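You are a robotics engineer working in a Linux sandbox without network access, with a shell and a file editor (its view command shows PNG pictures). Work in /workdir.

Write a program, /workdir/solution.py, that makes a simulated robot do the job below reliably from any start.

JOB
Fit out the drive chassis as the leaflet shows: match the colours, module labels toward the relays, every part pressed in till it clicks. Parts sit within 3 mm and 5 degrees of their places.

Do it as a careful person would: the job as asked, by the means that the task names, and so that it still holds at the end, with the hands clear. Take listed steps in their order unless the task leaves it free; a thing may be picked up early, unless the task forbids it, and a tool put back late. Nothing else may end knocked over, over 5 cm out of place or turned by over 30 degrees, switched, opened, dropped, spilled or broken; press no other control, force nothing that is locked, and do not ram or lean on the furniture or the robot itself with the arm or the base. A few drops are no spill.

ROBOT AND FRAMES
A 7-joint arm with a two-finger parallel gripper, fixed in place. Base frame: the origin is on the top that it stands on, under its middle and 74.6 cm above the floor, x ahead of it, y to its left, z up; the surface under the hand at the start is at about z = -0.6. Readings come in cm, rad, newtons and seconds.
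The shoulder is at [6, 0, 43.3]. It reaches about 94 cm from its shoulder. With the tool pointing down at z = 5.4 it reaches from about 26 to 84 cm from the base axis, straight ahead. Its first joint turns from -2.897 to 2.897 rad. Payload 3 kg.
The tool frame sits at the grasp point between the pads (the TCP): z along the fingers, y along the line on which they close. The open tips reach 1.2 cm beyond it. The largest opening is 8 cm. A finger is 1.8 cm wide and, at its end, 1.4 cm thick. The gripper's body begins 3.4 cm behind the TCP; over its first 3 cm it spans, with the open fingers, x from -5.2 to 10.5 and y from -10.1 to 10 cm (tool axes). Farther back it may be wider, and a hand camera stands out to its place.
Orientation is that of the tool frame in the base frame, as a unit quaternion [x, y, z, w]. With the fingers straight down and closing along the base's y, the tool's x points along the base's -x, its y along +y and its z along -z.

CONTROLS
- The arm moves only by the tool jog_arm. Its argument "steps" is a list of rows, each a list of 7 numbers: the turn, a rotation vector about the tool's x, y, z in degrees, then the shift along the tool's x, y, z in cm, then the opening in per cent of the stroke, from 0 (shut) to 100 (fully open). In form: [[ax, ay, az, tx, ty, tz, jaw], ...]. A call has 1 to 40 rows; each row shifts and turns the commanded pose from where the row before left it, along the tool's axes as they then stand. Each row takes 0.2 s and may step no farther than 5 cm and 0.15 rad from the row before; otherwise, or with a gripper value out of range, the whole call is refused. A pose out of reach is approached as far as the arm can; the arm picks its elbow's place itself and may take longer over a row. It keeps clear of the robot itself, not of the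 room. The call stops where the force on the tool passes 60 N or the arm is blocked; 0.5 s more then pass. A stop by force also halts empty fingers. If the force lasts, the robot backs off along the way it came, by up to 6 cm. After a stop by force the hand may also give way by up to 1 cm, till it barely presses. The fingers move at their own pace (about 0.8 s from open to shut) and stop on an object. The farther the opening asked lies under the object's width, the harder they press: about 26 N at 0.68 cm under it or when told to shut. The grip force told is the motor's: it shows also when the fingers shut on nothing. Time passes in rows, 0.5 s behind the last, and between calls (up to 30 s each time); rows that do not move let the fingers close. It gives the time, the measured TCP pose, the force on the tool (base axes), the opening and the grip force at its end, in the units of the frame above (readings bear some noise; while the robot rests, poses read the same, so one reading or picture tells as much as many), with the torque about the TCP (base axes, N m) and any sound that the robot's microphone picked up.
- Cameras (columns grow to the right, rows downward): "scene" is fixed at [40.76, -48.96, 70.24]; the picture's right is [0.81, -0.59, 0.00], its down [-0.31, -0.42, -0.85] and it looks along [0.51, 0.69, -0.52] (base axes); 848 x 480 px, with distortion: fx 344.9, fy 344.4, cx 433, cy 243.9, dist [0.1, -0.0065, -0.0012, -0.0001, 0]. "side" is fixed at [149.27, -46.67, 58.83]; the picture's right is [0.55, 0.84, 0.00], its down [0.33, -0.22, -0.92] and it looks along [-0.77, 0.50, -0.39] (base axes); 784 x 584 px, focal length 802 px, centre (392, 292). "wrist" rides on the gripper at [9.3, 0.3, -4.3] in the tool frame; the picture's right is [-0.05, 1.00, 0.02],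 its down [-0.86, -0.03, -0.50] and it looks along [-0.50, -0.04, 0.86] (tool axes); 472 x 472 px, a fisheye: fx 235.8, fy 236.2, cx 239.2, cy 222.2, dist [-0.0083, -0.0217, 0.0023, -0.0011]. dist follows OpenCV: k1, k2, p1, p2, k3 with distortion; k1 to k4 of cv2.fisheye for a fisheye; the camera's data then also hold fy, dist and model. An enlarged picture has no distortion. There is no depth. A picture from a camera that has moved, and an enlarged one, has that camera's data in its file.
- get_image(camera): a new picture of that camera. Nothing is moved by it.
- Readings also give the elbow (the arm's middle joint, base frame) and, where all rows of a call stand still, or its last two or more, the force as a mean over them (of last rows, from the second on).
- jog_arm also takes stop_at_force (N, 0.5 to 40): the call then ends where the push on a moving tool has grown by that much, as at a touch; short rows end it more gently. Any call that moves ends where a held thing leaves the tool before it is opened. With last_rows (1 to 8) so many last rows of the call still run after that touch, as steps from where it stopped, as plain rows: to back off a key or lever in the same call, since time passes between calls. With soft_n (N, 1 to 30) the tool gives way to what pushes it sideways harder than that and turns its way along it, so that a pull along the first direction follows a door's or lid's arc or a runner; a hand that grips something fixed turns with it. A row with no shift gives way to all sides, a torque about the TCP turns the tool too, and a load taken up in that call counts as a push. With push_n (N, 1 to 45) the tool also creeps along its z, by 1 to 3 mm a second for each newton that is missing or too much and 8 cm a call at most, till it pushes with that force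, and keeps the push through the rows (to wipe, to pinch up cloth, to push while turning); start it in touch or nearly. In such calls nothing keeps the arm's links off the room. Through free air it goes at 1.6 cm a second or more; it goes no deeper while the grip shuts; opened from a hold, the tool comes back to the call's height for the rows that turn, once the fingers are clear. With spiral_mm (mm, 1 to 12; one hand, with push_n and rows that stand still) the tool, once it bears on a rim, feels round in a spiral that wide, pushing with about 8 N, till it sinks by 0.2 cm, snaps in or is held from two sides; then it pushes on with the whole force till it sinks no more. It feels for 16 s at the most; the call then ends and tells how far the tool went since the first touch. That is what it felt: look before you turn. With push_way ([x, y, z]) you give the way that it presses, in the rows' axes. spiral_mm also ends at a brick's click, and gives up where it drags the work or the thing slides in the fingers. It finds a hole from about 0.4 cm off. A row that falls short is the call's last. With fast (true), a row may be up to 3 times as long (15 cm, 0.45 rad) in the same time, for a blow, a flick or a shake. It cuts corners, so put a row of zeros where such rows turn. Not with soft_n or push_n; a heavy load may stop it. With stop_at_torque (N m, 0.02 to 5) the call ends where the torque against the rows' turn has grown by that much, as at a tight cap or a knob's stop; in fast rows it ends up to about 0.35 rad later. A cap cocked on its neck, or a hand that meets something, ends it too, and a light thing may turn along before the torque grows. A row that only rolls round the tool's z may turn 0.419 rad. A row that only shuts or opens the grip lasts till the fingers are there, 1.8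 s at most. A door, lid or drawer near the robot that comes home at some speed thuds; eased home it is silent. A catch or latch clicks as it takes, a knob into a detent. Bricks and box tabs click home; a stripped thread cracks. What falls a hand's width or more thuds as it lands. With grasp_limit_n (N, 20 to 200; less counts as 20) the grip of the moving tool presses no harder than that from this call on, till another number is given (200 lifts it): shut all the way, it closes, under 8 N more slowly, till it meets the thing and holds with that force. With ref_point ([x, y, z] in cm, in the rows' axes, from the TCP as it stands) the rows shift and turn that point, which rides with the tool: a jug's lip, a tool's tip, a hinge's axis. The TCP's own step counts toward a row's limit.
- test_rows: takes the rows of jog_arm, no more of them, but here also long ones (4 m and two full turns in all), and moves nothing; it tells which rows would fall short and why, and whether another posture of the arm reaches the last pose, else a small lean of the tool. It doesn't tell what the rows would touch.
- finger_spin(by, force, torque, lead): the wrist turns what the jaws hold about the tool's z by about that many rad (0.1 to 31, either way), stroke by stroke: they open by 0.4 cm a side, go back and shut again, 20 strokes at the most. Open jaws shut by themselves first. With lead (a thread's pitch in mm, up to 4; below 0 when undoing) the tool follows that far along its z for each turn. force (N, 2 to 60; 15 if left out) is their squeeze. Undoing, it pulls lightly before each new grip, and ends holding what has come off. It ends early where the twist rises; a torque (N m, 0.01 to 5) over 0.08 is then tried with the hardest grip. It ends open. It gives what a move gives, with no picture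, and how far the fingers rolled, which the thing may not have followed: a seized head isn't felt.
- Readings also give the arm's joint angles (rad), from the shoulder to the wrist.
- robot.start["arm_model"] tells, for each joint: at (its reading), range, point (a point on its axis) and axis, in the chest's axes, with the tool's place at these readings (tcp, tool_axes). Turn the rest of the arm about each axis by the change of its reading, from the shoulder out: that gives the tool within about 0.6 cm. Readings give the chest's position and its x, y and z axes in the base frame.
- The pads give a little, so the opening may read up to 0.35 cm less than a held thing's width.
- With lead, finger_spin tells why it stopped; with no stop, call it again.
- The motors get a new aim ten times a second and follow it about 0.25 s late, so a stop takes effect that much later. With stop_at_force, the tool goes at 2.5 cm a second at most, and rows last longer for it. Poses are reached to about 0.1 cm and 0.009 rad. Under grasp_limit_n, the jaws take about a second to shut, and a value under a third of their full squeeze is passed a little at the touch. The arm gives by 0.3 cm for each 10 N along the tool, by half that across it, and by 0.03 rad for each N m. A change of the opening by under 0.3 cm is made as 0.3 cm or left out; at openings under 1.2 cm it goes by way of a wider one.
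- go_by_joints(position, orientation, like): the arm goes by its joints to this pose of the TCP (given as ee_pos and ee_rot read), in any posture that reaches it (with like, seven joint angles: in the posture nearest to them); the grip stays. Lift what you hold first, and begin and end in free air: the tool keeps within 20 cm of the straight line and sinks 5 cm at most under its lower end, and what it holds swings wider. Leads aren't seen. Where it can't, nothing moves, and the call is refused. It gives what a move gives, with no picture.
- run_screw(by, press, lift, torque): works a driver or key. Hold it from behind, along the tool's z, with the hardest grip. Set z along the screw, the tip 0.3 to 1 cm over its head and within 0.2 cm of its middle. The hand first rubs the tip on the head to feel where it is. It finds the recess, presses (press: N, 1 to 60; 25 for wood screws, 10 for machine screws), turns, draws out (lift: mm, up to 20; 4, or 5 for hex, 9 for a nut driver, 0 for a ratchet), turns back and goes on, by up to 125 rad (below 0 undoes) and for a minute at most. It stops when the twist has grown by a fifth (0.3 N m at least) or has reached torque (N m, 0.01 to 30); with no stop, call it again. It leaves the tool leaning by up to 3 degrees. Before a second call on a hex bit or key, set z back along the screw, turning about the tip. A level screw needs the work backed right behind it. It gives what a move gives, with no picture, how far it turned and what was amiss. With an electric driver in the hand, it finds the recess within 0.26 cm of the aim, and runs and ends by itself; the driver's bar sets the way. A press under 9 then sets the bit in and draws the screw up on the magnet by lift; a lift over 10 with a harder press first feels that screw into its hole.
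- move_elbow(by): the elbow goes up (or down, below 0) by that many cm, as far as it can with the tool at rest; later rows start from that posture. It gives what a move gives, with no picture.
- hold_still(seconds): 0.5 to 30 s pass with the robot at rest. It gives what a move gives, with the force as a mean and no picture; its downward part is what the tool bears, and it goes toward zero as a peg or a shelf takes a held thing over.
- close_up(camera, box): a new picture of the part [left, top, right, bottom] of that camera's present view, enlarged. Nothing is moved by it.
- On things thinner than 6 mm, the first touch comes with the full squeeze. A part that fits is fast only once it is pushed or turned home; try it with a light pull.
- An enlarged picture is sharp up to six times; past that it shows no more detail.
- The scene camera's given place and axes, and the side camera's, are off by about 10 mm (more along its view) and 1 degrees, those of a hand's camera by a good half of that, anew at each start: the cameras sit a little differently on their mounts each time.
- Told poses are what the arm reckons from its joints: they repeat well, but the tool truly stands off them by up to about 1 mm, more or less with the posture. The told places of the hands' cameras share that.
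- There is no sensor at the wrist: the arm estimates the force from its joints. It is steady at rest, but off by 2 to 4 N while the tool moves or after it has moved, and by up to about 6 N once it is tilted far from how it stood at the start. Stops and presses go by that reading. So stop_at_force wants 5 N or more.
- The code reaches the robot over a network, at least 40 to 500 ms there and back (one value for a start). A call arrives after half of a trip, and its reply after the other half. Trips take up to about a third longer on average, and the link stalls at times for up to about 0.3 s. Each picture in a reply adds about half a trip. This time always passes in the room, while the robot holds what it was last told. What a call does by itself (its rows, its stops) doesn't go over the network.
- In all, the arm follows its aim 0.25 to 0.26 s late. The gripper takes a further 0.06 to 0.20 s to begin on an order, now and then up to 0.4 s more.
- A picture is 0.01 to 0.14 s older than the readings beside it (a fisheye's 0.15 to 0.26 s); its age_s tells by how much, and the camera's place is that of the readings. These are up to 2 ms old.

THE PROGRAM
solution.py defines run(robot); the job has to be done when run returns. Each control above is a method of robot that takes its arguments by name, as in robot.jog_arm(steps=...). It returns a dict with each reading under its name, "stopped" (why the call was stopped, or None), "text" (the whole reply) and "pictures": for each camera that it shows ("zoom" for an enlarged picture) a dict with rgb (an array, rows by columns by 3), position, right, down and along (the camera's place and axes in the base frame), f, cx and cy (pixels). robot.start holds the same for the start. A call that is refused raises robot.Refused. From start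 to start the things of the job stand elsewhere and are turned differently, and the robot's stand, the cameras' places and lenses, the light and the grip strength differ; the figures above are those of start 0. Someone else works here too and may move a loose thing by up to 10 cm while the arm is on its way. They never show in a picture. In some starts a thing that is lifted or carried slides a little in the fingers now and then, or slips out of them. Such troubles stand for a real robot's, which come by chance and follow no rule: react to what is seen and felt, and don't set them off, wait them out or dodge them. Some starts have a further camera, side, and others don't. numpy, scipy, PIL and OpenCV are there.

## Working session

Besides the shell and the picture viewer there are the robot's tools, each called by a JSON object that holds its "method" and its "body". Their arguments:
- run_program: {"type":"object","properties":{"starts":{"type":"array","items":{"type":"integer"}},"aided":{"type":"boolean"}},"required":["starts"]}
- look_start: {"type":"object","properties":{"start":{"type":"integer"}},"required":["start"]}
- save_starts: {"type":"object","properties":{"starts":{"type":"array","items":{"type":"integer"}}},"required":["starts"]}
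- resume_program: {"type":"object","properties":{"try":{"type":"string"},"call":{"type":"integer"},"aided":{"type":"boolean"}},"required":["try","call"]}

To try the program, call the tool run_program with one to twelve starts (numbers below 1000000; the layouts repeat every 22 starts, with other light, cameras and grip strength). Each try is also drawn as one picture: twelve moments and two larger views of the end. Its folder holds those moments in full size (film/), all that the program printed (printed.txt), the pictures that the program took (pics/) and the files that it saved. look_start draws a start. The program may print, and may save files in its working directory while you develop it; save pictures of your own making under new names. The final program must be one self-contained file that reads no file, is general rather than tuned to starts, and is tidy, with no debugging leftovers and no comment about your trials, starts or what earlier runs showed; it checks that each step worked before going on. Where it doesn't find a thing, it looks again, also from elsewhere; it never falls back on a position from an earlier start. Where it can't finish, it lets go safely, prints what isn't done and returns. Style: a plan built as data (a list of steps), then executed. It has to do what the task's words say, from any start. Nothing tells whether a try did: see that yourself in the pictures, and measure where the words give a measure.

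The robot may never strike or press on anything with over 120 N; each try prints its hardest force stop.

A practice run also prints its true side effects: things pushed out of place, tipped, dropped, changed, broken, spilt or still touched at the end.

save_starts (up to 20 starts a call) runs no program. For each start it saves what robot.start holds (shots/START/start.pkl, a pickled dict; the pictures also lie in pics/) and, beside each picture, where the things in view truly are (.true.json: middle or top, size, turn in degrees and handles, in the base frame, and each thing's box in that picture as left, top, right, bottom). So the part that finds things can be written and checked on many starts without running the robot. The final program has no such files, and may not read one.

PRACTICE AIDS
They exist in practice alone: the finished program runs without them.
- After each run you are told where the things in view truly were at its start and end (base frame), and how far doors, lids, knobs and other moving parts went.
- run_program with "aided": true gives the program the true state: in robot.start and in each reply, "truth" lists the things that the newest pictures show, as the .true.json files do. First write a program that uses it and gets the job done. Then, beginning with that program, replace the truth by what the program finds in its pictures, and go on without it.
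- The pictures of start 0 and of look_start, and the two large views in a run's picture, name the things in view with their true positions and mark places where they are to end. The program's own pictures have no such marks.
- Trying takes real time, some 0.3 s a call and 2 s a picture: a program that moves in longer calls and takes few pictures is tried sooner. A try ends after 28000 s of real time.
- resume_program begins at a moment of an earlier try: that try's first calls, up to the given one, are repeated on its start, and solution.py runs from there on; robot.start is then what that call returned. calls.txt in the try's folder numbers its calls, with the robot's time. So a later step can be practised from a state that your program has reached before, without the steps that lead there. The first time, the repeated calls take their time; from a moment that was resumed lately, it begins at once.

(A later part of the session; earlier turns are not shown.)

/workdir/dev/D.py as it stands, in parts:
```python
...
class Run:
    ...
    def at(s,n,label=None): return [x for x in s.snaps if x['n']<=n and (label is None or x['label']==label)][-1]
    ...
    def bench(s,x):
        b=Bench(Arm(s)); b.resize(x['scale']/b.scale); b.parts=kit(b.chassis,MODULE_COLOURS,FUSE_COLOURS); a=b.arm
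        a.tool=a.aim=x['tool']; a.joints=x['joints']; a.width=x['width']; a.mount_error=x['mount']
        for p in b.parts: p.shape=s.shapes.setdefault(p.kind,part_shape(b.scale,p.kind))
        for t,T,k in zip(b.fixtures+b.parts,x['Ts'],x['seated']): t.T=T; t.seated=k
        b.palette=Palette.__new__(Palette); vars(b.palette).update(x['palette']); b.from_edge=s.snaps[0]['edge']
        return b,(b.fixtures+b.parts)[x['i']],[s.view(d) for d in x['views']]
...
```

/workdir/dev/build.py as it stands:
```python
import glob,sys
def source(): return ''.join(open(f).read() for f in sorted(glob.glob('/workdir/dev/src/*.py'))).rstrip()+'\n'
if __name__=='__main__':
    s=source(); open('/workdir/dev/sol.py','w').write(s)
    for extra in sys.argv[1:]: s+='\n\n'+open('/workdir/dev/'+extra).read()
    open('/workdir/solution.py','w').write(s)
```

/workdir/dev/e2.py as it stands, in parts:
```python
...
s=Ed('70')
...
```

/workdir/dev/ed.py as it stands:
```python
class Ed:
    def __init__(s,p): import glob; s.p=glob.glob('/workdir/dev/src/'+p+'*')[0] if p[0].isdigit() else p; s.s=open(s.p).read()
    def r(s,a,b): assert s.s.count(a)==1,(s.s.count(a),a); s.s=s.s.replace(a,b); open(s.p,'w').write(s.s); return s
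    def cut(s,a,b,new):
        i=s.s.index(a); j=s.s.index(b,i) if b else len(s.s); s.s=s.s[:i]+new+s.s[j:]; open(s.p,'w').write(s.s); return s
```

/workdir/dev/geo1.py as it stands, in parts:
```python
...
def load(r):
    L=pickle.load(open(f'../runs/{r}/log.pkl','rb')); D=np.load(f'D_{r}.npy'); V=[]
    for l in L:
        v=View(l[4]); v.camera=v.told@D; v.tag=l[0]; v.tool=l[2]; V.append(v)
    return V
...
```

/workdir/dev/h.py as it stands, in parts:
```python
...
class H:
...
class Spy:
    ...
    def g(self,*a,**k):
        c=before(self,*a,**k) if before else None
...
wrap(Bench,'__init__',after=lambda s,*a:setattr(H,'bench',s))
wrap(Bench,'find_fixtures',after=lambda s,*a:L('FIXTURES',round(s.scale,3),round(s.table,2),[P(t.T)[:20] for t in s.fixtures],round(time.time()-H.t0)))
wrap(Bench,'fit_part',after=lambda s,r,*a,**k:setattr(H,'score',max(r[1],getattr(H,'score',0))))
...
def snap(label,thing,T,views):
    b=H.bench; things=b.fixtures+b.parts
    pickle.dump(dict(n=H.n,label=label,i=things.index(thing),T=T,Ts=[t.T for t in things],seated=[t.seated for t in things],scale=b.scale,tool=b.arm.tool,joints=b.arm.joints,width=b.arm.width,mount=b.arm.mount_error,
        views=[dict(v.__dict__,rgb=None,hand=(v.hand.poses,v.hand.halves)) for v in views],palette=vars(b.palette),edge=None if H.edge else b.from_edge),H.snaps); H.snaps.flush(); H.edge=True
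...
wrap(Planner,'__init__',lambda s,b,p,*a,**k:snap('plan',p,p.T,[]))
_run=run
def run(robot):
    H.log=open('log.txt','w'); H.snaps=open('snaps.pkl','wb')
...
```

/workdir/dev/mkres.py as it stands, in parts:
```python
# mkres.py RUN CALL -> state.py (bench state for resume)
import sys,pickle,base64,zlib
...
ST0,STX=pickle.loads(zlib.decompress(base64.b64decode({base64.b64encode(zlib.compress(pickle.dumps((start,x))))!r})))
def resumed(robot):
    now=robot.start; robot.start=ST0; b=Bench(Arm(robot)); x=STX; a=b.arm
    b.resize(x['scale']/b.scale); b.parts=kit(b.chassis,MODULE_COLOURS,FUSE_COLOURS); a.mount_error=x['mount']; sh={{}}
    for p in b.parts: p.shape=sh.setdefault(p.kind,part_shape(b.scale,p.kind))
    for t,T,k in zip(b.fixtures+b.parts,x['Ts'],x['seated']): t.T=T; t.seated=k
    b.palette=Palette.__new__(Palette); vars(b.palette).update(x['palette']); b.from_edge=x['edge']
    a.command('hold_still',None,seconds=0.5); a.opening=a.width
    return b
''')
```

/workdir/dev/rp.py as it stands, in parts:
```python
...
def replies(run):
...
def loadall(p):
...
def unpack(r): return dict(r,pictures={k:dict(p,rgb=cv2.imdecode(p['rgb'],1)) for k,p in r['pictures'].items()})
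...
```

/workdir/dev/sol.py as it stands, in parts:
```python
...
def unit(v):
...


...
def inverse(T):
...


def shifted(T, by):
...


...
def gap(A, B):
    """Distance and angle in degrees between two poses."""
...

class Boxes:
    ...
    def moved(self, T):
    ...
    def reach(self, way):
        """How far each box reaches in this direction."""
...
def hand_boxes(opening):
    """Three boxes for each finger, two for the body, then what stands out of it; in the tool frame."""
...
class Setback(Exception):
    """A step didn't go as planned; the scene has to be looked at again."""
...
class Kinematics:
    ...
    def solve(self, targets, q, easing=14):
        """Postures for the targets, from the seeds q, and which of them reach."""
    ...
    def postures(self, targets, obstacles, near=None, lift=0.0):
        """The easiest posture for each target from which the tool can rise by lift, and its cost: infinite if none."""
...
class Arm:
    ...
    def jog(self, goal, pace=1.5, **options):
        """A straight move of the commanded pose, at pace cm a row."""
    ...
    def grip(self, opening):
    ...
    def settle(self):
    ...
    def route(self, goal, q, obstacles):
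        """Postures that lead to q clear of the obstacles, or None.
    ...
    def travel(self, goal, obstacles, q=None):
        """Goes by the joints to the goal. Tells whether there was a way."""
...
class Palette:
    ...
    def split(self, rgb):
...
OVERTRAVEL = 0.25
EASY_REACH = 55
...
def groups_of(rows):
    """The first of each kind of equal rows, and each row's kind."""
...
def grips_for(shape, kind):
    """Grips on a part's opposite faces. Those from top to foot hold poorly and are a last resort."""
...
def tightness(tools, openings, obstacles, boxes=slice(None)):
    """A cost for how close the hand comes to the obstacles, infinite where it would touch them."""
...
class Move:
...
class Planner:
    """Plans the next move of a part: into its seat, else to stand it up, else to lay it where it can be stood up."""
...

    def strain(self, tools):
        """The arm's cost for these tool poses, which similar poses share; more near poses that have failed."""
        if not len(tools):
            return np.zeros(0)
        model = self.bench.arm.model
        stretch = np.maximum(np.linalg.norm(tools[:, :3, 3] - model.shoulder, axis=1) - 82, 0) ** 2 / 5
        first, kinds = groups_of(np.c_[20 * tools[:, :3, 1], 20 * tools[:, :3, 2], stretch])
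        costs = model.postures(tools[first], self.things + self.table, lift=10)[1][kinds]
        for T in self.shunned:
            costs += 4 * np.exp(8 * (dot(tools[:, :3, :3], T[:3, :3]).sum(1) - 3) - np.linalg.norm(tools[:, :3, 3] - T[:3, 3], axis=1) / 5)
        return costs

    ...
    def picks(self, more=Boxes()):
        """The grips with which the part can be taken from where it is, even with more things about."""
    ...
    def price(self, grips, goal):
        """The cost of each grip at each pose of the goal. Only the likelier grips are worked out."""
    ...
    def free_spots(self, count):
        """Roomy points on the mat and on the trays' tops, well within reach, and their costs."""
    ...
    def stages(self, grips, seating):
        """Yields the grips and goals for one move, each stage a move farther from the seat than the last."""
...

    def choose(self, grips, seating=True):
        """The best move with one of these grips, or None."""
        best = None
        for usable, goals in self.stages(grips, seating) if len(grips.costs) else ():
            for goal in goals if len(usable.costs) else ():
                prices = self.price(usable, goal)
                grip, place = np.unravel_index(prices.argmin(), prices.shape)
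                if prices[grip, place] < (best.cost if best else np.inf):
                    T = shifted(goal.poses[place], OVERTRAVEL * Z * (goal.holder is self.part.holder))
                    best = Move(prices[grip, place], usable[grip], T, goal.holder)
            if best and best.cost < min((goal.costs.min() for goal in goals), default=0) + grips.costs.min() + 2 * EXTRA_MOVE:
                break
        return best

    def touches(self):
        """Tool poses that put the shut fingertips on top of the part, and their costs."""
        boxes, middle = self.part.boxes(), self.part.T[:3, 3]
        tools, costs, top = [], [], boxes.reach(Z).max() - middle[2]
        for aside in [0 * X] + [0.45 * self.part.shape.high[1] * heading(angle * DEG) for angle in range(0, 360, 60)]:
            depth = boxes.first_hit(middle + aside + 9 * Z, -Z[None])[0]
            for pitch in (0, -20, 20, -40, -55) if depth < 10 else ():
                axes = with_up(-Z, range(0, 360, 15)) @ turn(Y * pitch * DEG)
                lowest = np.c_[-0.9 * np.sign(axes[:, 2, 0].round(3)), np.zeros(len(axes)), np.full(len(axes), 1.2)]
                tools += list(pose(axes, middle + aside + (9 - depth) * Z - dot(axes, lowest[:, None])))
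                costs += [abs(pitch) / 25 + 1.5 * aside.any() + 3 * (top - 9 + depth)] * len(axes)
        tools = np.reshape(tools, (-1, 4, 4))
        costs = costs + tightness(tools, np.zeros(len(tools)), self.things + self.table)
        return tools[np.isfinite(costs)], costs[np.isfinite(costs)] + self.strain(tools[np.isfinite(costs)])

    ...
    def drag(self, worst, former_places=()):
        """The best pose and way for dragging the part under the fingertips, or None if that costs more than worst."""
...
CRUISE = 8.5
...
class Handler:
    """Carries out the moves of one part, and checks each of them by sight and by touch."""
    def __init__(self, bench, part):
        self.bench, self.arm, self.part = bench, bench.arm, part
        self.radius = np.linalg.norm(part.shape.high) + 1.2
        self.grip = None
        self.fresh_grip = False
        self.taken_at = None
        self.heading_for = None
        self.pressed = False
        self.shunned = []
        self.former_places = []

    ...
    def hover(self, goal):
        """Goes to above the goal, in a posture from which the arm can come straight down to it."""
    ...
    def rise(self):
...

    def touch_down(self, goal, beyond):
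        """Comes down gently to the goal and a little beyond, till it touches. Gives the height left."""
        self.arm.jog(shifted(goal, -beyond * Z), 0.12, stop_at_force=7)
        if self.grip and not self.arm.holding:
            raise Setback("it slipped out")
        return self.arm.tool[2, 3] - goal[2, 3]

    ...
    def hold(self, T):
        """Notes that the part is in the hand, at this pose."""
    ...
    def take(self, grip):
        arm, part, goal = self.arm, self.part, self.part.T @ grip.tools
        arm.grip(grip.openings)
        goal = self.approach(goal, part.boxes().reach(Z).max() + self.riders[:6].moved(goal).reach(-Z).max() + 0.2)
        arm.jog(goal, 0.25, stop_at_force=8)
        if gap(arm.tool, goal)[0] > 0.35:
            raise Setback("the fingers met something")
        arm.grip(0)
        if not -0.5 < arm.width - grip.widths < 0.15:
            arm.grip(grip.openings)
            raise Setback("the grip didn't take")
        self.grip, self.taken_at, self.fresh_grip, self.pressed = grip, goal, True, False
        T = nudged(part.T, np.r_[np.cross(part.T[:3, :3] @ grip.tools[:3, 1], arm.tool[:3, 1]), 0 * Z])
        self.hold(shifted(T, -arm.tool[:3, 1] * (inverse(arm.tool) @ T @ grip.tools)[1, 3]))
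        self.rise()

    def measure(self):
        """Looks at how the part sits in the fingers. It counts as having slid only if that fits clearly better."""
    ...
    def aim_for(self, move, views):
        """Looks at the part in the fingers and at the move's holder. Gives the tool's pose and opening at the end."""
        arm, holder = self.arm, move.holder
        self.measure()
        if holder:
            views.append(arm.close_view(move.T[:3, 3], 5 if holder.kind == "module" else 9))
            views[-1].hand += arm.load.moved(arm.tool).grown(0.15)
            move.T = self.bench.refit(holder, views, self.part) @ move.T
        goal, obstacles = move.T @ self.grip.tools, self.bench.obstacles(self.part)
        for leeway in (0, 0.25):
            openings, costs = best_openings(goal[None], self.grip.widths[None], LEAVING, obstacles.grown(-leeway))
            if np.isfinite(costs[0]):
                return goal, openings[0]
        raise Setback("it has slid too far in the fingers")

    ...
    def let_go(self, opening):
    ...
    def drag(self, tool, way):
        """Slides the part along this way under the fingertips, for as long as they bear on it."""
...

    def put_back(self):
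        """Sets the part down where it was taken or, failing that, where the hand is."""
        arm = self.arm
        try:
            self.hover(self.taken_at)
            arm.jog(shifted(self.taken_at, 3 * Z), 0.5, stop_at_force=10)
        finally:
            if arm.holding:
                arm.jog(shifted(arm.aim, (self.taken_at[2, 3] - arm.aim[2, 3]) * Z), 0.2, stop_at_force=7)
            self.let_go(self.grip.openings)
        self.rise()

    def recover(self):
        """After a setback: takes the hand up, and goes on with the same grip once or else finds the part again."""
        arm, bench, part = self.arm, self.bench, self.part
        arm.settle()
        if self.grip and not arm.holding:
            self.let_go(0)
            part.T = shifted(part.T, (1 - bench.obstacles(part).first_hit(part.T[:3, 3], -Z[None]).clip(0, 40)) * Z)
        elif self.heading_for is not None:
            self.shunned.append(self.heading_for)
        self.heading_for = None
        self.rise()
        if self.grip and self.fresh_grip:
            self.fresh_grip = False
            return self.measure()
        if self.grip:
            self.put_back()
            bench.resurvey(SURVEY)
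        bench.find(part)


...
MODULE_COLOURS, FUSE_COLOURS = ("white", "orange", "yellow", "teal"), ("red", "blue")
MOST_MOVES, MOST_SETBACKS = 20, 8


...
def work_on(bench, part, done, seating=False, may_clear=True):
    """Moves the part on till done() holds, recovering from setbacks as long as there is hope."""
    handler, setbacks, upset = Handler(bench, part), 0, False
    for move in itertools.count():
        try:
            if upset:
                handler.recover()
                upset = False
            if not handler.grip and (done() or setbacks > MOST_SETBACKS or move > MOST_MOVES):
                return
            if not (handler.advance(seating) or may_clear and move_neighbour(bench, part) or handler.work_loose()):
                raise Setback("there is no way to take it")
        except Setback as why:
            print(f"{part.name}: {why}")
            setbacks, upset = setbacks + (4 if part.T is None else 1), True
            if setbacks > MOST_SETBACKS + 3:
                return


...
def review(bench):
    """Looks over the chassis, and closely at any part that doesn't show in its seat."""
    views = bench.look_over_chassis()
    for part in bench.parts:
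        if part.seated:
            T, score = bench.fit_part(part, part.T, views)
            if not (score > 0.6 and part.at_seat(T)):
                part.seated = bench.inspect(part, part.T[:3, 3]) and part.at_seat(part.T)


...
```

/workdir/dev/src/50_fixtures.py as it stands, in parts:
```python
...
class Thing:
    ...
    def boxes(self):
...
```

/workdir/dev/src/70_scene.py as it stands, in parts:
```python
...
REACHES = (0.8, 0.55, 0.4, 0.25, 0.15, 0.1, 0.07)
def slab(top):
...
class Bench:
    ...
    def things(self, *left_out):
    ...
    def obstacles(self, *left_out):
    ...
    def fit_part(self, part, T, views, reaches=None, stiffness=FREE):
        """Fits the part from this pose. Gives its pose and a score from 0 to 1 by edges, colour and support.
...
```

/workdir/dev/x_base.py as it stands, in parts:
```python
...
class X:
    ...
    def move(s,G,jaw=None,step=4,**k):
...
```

```bash
cd /workdir/dev; export OMP_NUM_THREADS=1 OPENBLAS_NUM_THREADS=1
cat > t21.py <<'E'
from D import *
class Light(Run):
    def __init__(s,nm): s.start=unpack(pickle.load(open(f'/workdir/runs/{nm}/replies.pkl','rb'))[1]); s.snaps=[dict(x,views=[]) for x in loadall(f'/workdir/runs/{nm}/snaps.pkl')]; s.shapes={}
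if __name__=='__main__':
  for a in sys.argv[1:]:
    run,k,n=a.split(':'); r=Light(f'{run}_start{k}'); b,p,_=r.bench(r.at(int(n),'plan')); arm=b.arm; pl=Planner(b,p); g=pl.picks(); aw=g.costs.min(initial=16); d=aw>4 and pl.drag(aw); m=None if d else pl.choose(g)
    h=Handler(b,p)
    for goal in [d[0]] if d else [p.T@m.grip.tools,m.T@m.grip.tools]:
        above=h.above(shifted(goal,5*Z)); q0,c0=arm.model.postures(goal[None],b.obstacles(p),arm.joints,0)
        q,c=arm.model.postures(goal[None],b.obstacles(p),arm.joints,(above-goal)[2,3]); q2,ok=arm.model.solve(above[None],q[0],3)
        rt=arm.route(above,q2[0],b.things()+slab(b.table+CRUISE))
        print(a,p.name,'drag' if d else '',goal[:3,3].round(),'lift',(above-goal)[2,3].round(1),c0.round(1),c.round(1),ok,rt and len(rt),q0[0].round(1),arm.joints.round(1))
E
python3 t21.py 020:171:316 020:171:326 020:170:944 018:143:1027 018:149:465 018:154:824 018:163:670;  W=120 ./lg 020_start170 940 946 | tail -4
```

```text
020:171:316 yellow module  [71. 19.  2.] lift 10.0 [inf] [inf] [False] 4 [ 0.4  1.6 -1.1  0.6  1.2  1.8  2. ] [ 0.9  0.6  0.   2.1 -0.   0.4  0.3]
020:171:316 yellow module  [57. 24.  6.] lift 7.0 [0.5] [0.5] [ True] 4 [ 0.8  1.1 -0.1  1.4 -0.7  1.4 -0.5] [ 0.9  0.6  0.   2.1 -0.   0.4  0.3]
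020:171:326 yellow module  [71. 19.  2.] lift 9.5 [inf] [inf] [False] 4 [ 0.4  1.6 -1.1  0.6  1.2  1.8  2. ] [ 0.4  0.8  0.   1.7 -0.   0.7  0.1]
020:171:326 yellow module  [57. 24.  6.] lift 7.0 [0.4] [0.4] [ True] 3 [ 0.8  1.1 -0.1  1.4 -0.7  1.4 -0.5] [ 0.4  0.8  0.   1.7 -0.   0.7  0.1]
020:170:944 red fuse  [10. 45.  1.] lift 10.0 [inf] [inf] [ True] 1 [ 1.6  0.8 -0.1  2.3 -0.3  0.2 -0.5] [ 1.3  0.6  0.   2.3 -0.1  0.3 -0.8]
020:170:944 red fuse  [-10.  55.   1.] lift 10.0 [0.4] [0.4] [ True] 1 [ 2.   0.9 -0.1  2.  -0.5  0.1 -1.8] [ 1.3  0.6  0.   2.3 -0.1  0.3 -0.8]
018:143:1027 red fuse  [14. 47.  1.] lift 10.0 [inf] [inf] [ True] 2 [ 1.4  0.8 -0.   2.2 -0.1  0.2 -0.4] [ 0.7  0.7  0.   2.  -0.   0.4  0.3]
018:143:1027 red fuse  [-7. 57.  1.] lift 10.0 [0.3] [0.3] [ True] 1 [ 1.9  0.9 -0.1  1.9 -0.   0.3 -1.8] [ 0.7  0.7  0.   2.  -0.   0.4  0.3]
018:149:465 yellow module  [71. 18.  2.] lift 9.5 [inf] [inf] [False] 4 [ 0.4  1.6 -1.1  0.6  1.1  1.8  2. ] [ 0.8  0.6  0.1  2.1 -0.1  0.4 -2.7]
018:149:465 yellow module  [57. 24.  5.] lift 7.0 [0.5] [0.5] [ True] 3 [ 0.8  1.1 -0.1  1.4 -0.7  1.4 -0.5] [ 0.8  0.6  0.1  2.1 -0.1  0.4 -2.7]
018:154:824 teal plug  [74. -5.  1.] lift 10.0 [inf] [inf] [ True] 3 [-0.4  1.6  0.8  0.6 -0.5  1.5 -2.5] [ 0.1  1.  -0.   1.4  0.   0.8  0.9]
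018:154:824 teal plug  [ 62. -12.   2.] lift 9.5 [0.5] [0.5] [ True] 4 [ 0.1  1.2 -0.1  1.4 -0.7  1.3 -0.5] [ 0.1  1.  -0.   1.4  0.   0.8  0.9]
018:163:670 relay K1  [35. 65.  1.] lift 9.5 [inf] [inf] [ True] 2 [ 0.8  1.6  0.7  0.6 -0.4  1.4 -2.2] [ 1.2  0.5 -0.   2.2 -0.   0.4  0.4]
018:163:670 relay K1  [57. 29.  5.] lift 7.0 [0.5] [0.5] [ True] 3 [ 0.8  1.2 -0.1  1.2 -0.6  1.5 -0.5] [ 1.2  0.5 -0.   2.2 -0.   0.4  0.4]
[945] . jog 1 [15.95 51.86 11.72] F [0. 0. 1.] w 4.52 0 
[945] SETBACK the arm can't get there
red fuse: the arm can't get there
[946] . hol 0 [15.95 51.86 11.72] F [-0. 0. 1.] w 4.52 0 
```

```bash
cd /workdir/dev; export OMP_NUM_THREADS=1 OPENBLAS_NUM_THREADS=1; python3 - <<'E'
from ed import Ed
p=Ed('80')
p.cut('    def strain(self, tools):','        for T in self.shunned','''    def effort(self, tools):
        """The arm's cost for each of these tool poses, infinite where it can't come down to them."""
        return self.bench.arm.model.postures(tools, self.things + self.table, lift=10)[1]

    def strain(self, tools):
        """The effort for many poses, which similar ones share; more near poses that have failed."""
        if not len(tools):
            return np.zeros(0)
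        stretch = np.maximum(np.linalg.norm(tools[:, :3, 3] - self.bench.arm.model.shoulder, axis=1) - 82, 0) ** 2 / 5
        first, kinds = groups_of(np.c_[20 * tools[:, :3, 1], 20 * tools[:, :3, 2], stretch])
        costs = self.effort(tools[first])[kinds]
''')
p.cut('    def choose(self','            if best and best.cost <','''    def best_move(self, grips, goal):
        """The cheapest move to the goal with one of these grips."""
        part, prices = self.part, self.price(grips, goal)
        grip, place = np.unravel_index(prices.argsort(axis=None)[:40], prices.shape)
        efforts = self.effort(part.T @ grips.tools[grip]) + self.effort(goal.poses[place] @ grips.tools[grip])
        costs = np.where(np.isfinite(efforts), prices[grip, place], np.inf)
        T = shifted(goal.poses[place[costs.argmin()]], OVERTRAVEL * Z * (goal.holder is part.holder))
        return Move(costs.min(), grips[grip[costs.argmin()]], T, goal.holder)

    def choose(self, grips, seating=True):
        """The best move with one of these grips, or None."""
        moves, best = [], None
        for usable, goals in self.stages(grips, seating) if len(grips.costs) else ():
            moves += [self.best_move(usable, goal) for goal in goals if len(usable.costs)]
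            best = min((move for move in moves if move.cost < np.inf), key=lambda move: move.cost, default=None)
''')
p.r('''    def touches(self):''','''    def refuge(self, grip):
        """The nearest pose at which the hand, turned as it is, sets the held part on a free spot; or None."""
        tool, middle = self.part.T @ grip.tools, self.part.T[:3, 3]
        part_depth = self.part.boxes().reach(-Z).max() + middle[2]
        hand_depth = hand_boxes(grip.openings).moved(tool).reach(-Z).max() + middle[2] + 0.3
        for point, _ in sorted(self.free_spots(5), key=lambda spot: np.linalg.norm(spot[0] - middle)):
            goal = shifted(tool[None], point - middle + max(part_depth, hand_depth) * Z)
            if hand_depth < part_depth + 2 and tightness(goal, grip.openings[None], self.things) + self.effort(goal) < np.inf:
                return goal[0]
        return None

    def touches(self):''')
h=Ed('85')
h.r('''    def touch_down(self''','''    def draw_in(self):
        """Brings the part in from far out, where it would be lost if it fell."""
        arm, bench = self.arm, self.bench
        out = (arm.aim[:3, 3] - arm.model.shoulder) * (1, 1, 0)
        goal = shifted(arm.aim, (EASY_REACH + 7) * unit(out) - out)
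        posture, reached = arm.model.solve(goal[None], arm.joints, 3)
        if np.linalg.norm(out) > EASY_REACH + 15 and reached[0]:
            arm.travel(goal, bench.things(self.part) + slab(bench.table + CRUISE - 2), posture[0])

    def touch_down(self''')
h.r('''[1, 3]))
        self.rise()
''','''[1, 3]))
        self.rise()
        self.draw_in()
''')
h.r('''        raise Setback("it has slid too far''','''        self.fresh_grip = False
        raise Setback("it has slid too far''')
h.cut('    def put_back(self):','    def recover(self):','''    def set_aside(self):
        """Sets the part down close by, else where it was taken or, failing that, where the hand is."""
        arm = self.arm
        self.part.T = arm.tool @ inverse(self.grip.tools)
        refuge = Planner(self.bench, self.part, self.shunned).refuge(self.grip)
        goal = self.taken_at if refuge is None else refuge
        try:
            self.hover(goal)
            arm.jog(shifted(goal, 3 * Z), 0.5, stop_at_force=10)
        finally:
            arm.settle()
            if arm.holding:
                arm.jog(shifted(arm.aim, (goal - arm.aim)[2, 3] * Z), 0.2, stop_at_force=7)
            self.let_go(self.grip.openings)
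        self.rise()

''')
h.r('''        self.heading_for = None
        self.rise()
        if self.grip and''','''        self.heading_for = None
        if gap(self.above(arm.aim), arm.aim)[0] > 0.1:
            self.rise()
        if self.grip and''').r('self.put_back()','self.set_aside()')
E
sed -n '/def recover/,$p' src/85*.py
```

```text
    def recover(self):
        """After a setback: takes the hand up, and goes on with the same grip once or else finds the part again."""
        arm, bench, part = self.arm, self.bench, self.part
        arm.settle()
        if self.grip and not arm.holding:
            self.let_go(0)
            part.T = shifted(part.T, (1 - bench.obstacles(part).first_hit(part.T[:3, 3], -Z[None]).clip(0, 40)) * Z)
        elif self.heading_for is not None:
            self.shunned.append(self.heading_for)
        self.heading_for = None
        if gap(self.above(arm.aim), arm.aim)[0] > 0.1:
            self.rise()
        if self.grip and self.fresh_grip:
            self.fresh_grip = False
            return self.measure()
        if self.grip:
            self.set_aside()
            bench.resurvey(SURVEY)
        bench.find(part)
```

```bash
cd /workdir/dev; export OMP_NUM_THREADS=1 OPENBLAS_NUM_THREADS=1; python3 - <<'E'
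from ed import Ed
j=Ed('90')
j.r('''MOST_MOVES, MOST_SETBACKS = 20, 8
''','''MOST_MOVES, MOST_SETBACKS = 24, 10
TROUBLES = (Setback, ValueError, IndexError)  # the last two come of measurements that are empty or degenerate
''')
j.s=j.s.replace('except Setback as why','except TROUBLES as why')
j.r('bench.fit_part(part, part.T, views)','bench.fit_part(part, part.T, views, REACHES[2:5])')
h=Ed('h.py')
h.r('_run=run\n','''import builtins,sys
def print(*a,**k):
    e=sys.exc_info()[1]
    if isinstance(e,(ValueError,IndexError)) and 'file' not in k: H.events.append(f'{H.n}EXC'); builtins.print(traceback.format_exc())
    builtins.print(*a,**k)
_run=run
''').r("mount=b.arm.mount_error,","mount=b.arm.mount_error,je=b.arm.joint_errors,").r("round(s.table,2),","round(s.table,2),1e3*s.arm.joint_errors[1:6],")
Ed('D.py').r("a.mount_error=x['mount']","a.mount_error=x['mount']; a.joint_errors=x.get('je',np.zeros(7))")
Ed('mkres.py').r("a.mount_error=x['mount'];","a.mount_error=x['mount']; a.joint_errors=x.get('je',np.zeros(7));")
E
python3 t21.py 020:171:316 020:170:944 018:143:1027 018:154:824 018:163:670 | cut -c1-90
python3 mkres.py 020_start173 1172
cat > r2.py <<'E'
def _run(robot):
    b=resumed(robot); p=b.parts[10]; h=Handler(b,p); a=b.arm; a.opening=0
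    p.T=STX['T']; g=grips_for(p.shape,p.kind)[0]; h.grip=replace(g,tools=inverse(p.T)@a.tool,openings=g.widths+1.6); h.hold(p.T); h.taken_at=shifted(a.tool,-10*Z)
    h.measure(); b.resurvey=lambda *a:None
    h.recover()
    work_on(b,p,lambda:p.seated,seating=True)
E
python3 build.py h.py state.py r2.py
```

```text
020:171:316 yellow module  [70. 19.  2.] lift 9.5 [0.1] [0.1] [ True] 1 [ 0.3  1.1  0.   1
020:171:316 yellow module  [57. 24.  3.] lift 8.0 [0.1] [0.1] [ True] 1 [ 0.4  0.8 -0.   2
020:170:944 red fuse  [10. 45.  1.] lift 10.0 [0.2] [0.2] [ True] 1 [ 1.7  0.8 -0.2  2.3  
020:170:944 red fuse  [-10.  55.   1.] lift 9.5 [0.4] [0.4] [ True] 1 [ 2.   0.9 -0.1  2. 
018:143:1027 red fuse  [14. 47.  1.] lift 10.0 [0.2] [0.2] [ True] 2 [ 1.5  0.8 -0.   2.2 
018:143:1027 red fuse  [-7. 57.  1.] lift 10.0 [0.4] [0.4] [ True] 2 [ 2.   0.9 -0.2  1.9 
018:154:824 teal plug  [74. -4.  1.] lift 10.0 [0.2] [0.2] [ True] 1 [-0.1  1.1  0.   1.4 
018:154:824 teal plug  [ 62. -13.   1.] lift 9.5 [0.3] [0.3] [ True] 2 [-0.2  0.9  0.   1.
018:163:670 relay K1  [34. 65.  1.] lift 9.5 [0.2] [0.2] [ True] 1 [ 1.2  1.2 -0.   1.3  0
018:163:670 relay K1  [57. 28.  3.] lift 7.5 [0.1] [0.1] [ True] 1 [ 0.5  0.9  0.   1.9 -0
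```

{"method": "resume_program", "body": {"try": "020_start173", "call": 1171, "aided": true}}

```text
start 173: the program ran to its end; ended at 1712 s after 1 calls; force stops 1, the hardest at 60 N; side effects: none; picture: runs/021_start173/film.png
truly, at the start (base frame, cm): drive chassis middle [52.5, 30.8, 1.9], turned -127.0 degrees; white power module middle [80.5, 42.9, 3.2], turned -118.0 degrees; orange drive module middle [70.8, 44.2, 3.8], turned -120.0 degrees; yellow drive module middle [48.2, 53.7, 1.0], turned -29.0 degrees; teal drive module middle [60.4, 50.1, 3.8], turned -120.0 degrees; white terminal plug middle [24.0, 15.1, 0.5], turned -35.0 degrees; orange terminal plug middle [33.8, 25.0, 0.5], turned -154.0 degrees; yellow terminal plug middle [35.9, 10.5, 2.2], turned -110.0 degrees; teal terminal plug middle [30.3, 28.2, 0.5], turned 173.0 degrees; plug-in relay middle [45.3, 19.3, 0.8], turned -29.0 degrees; plug-in relay middle [33.6, 5.1, 2.9], turned 67.0 degrees; plug-in relay middle [47.2, -4.6, 0.8], turned 51.0 degrees; red flat fuse middle [43.2, -6.9, 0.2], turned 73.0 degrees; blue flat fuse middle [38.1, -5.1, 0.2], turned -113.0 degrees; clock battery middle [41.2, 2.9, 3.3], turned -19.0 degrees; chassis plug board middle [37.2, 9.9, 0.7], turned -113.0 degrees
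truly, at the end (base frame, cm): drive chassis middle [52.5, 30.8, 1.9], turned -127.0 degrees; white power module middle [60.2, 35.2, 4.4], turned -127.0 degrees; orange drive module middle [57.0, 30.8, 4.4], turned -127.0 degrees; yellow drive module middle [53.7, 26.5, 4.4], turned -127.0 degrees; teal drive module middle [50.4, 22.2, 4.5], turned -127.0 degrees; white terminal plug middle [61.2, 34.4, 7.9], turned -127.0 degrees; orange terminal plug middle [58.0, 30.1, 8.0], turned -128.0 degrees; yellow terminal plug middle [54.7, 25.8, 8.0], turned -127.0 degrees; teal terminal plug middle [51.4, 21.5, 8.4], turned -128.0 degrees; plug-in relay middle [36.4, 41.1, 1.0], turned -26.0 degrees; plug-in relay middle [54.0, 40.5, 3.9], turned 53.0 degrees; plug-in relay middle [51.6, 37.3, 3.4], turned 53.0 degrees; red flat fuse middle [38.0, -10.9, 0.2], turned 75.0 degrees; blue flat fuse middle [38.1, -5.1, 0.2], turned -113.0 degrees; clock battery middle [41.2, 2.9, 3.3], turned -19.0 degrees; chassis module board middle [67.6, 50.7, 0.7], turned -120.0 degrees
truly, parts that move: returns mailer right lid wing turns from 90 (shut) to 0 (open) degrees: 0 at the start, 0 to 0 on the way, 0 at the end
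         ~~~~^^^^^^^^^^^^
  File "solution.py", line 2366, in _run
    h.measure(); b.resurvey=lambda *a:None
    ~~~~~~~~~^^
  File "solution.py", line 2296, in g
    r=f(self,*a,**k)
  File "solution.py", line 1970, in measure
    raise Setback("it slipped out")
<run_path>.Setback: it slipped out

1 1336 ++++++++++---- 1:it slipped out
```

```bash
cd /workdir/dev && ls && wc -l src/*
```

```text
D.py
D_007_start1.npy
D_007_start5.npy
S.py
a1.py
a10.py
a11.py
a12.py
a13.py
a14.py
a15.py
a16.py
a17.py
a18.py
a19.py
a2.py
a3.pkl
a3.py
a4.py
a5.py
a6.py
a7.py
a8.py
a9.py
ba.py
build.py
carries.pkl
chk.py
cols.pkl
d7.py
e1.py
e2.py
ed.py
g7.py
geo0.py
geo1.py
geo2.py
geo3.py
h.py
lg
mk.py
mkres.py
mont.py
o1.txt
o2.txt
pushes.py
r1.py
r2.py
rp.py
sets
sol.py
src
src_016
src_017
src_018
src_020
state.py
t1.py
t10.py
t11.py
t12.py
t13.py
t14.py
t15.py
t16.py
t17.py
t18.py
t19.py
t2.py
t20.py
t21.py
t3.py
t4.py
t5.py
t6.py
t7.py
t8.py
t9.py
truth.py
x1.py
x2.py
x3.py
x4.py
x5.py
x6.py
x7.py
x_base.py
x_kin.py
   240 src/10_geometry.py
   126 src/20_shapes.py
   149 src/30_view.py
   295 src/40_arm.py
   174 src/50_fixtures.py
   131 src/60_parts.py
   366 src/70_scene.py
   371 src/80_planning.py
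   305 src/85_handling.py
   103 src/90_job.py
  2260 total
```

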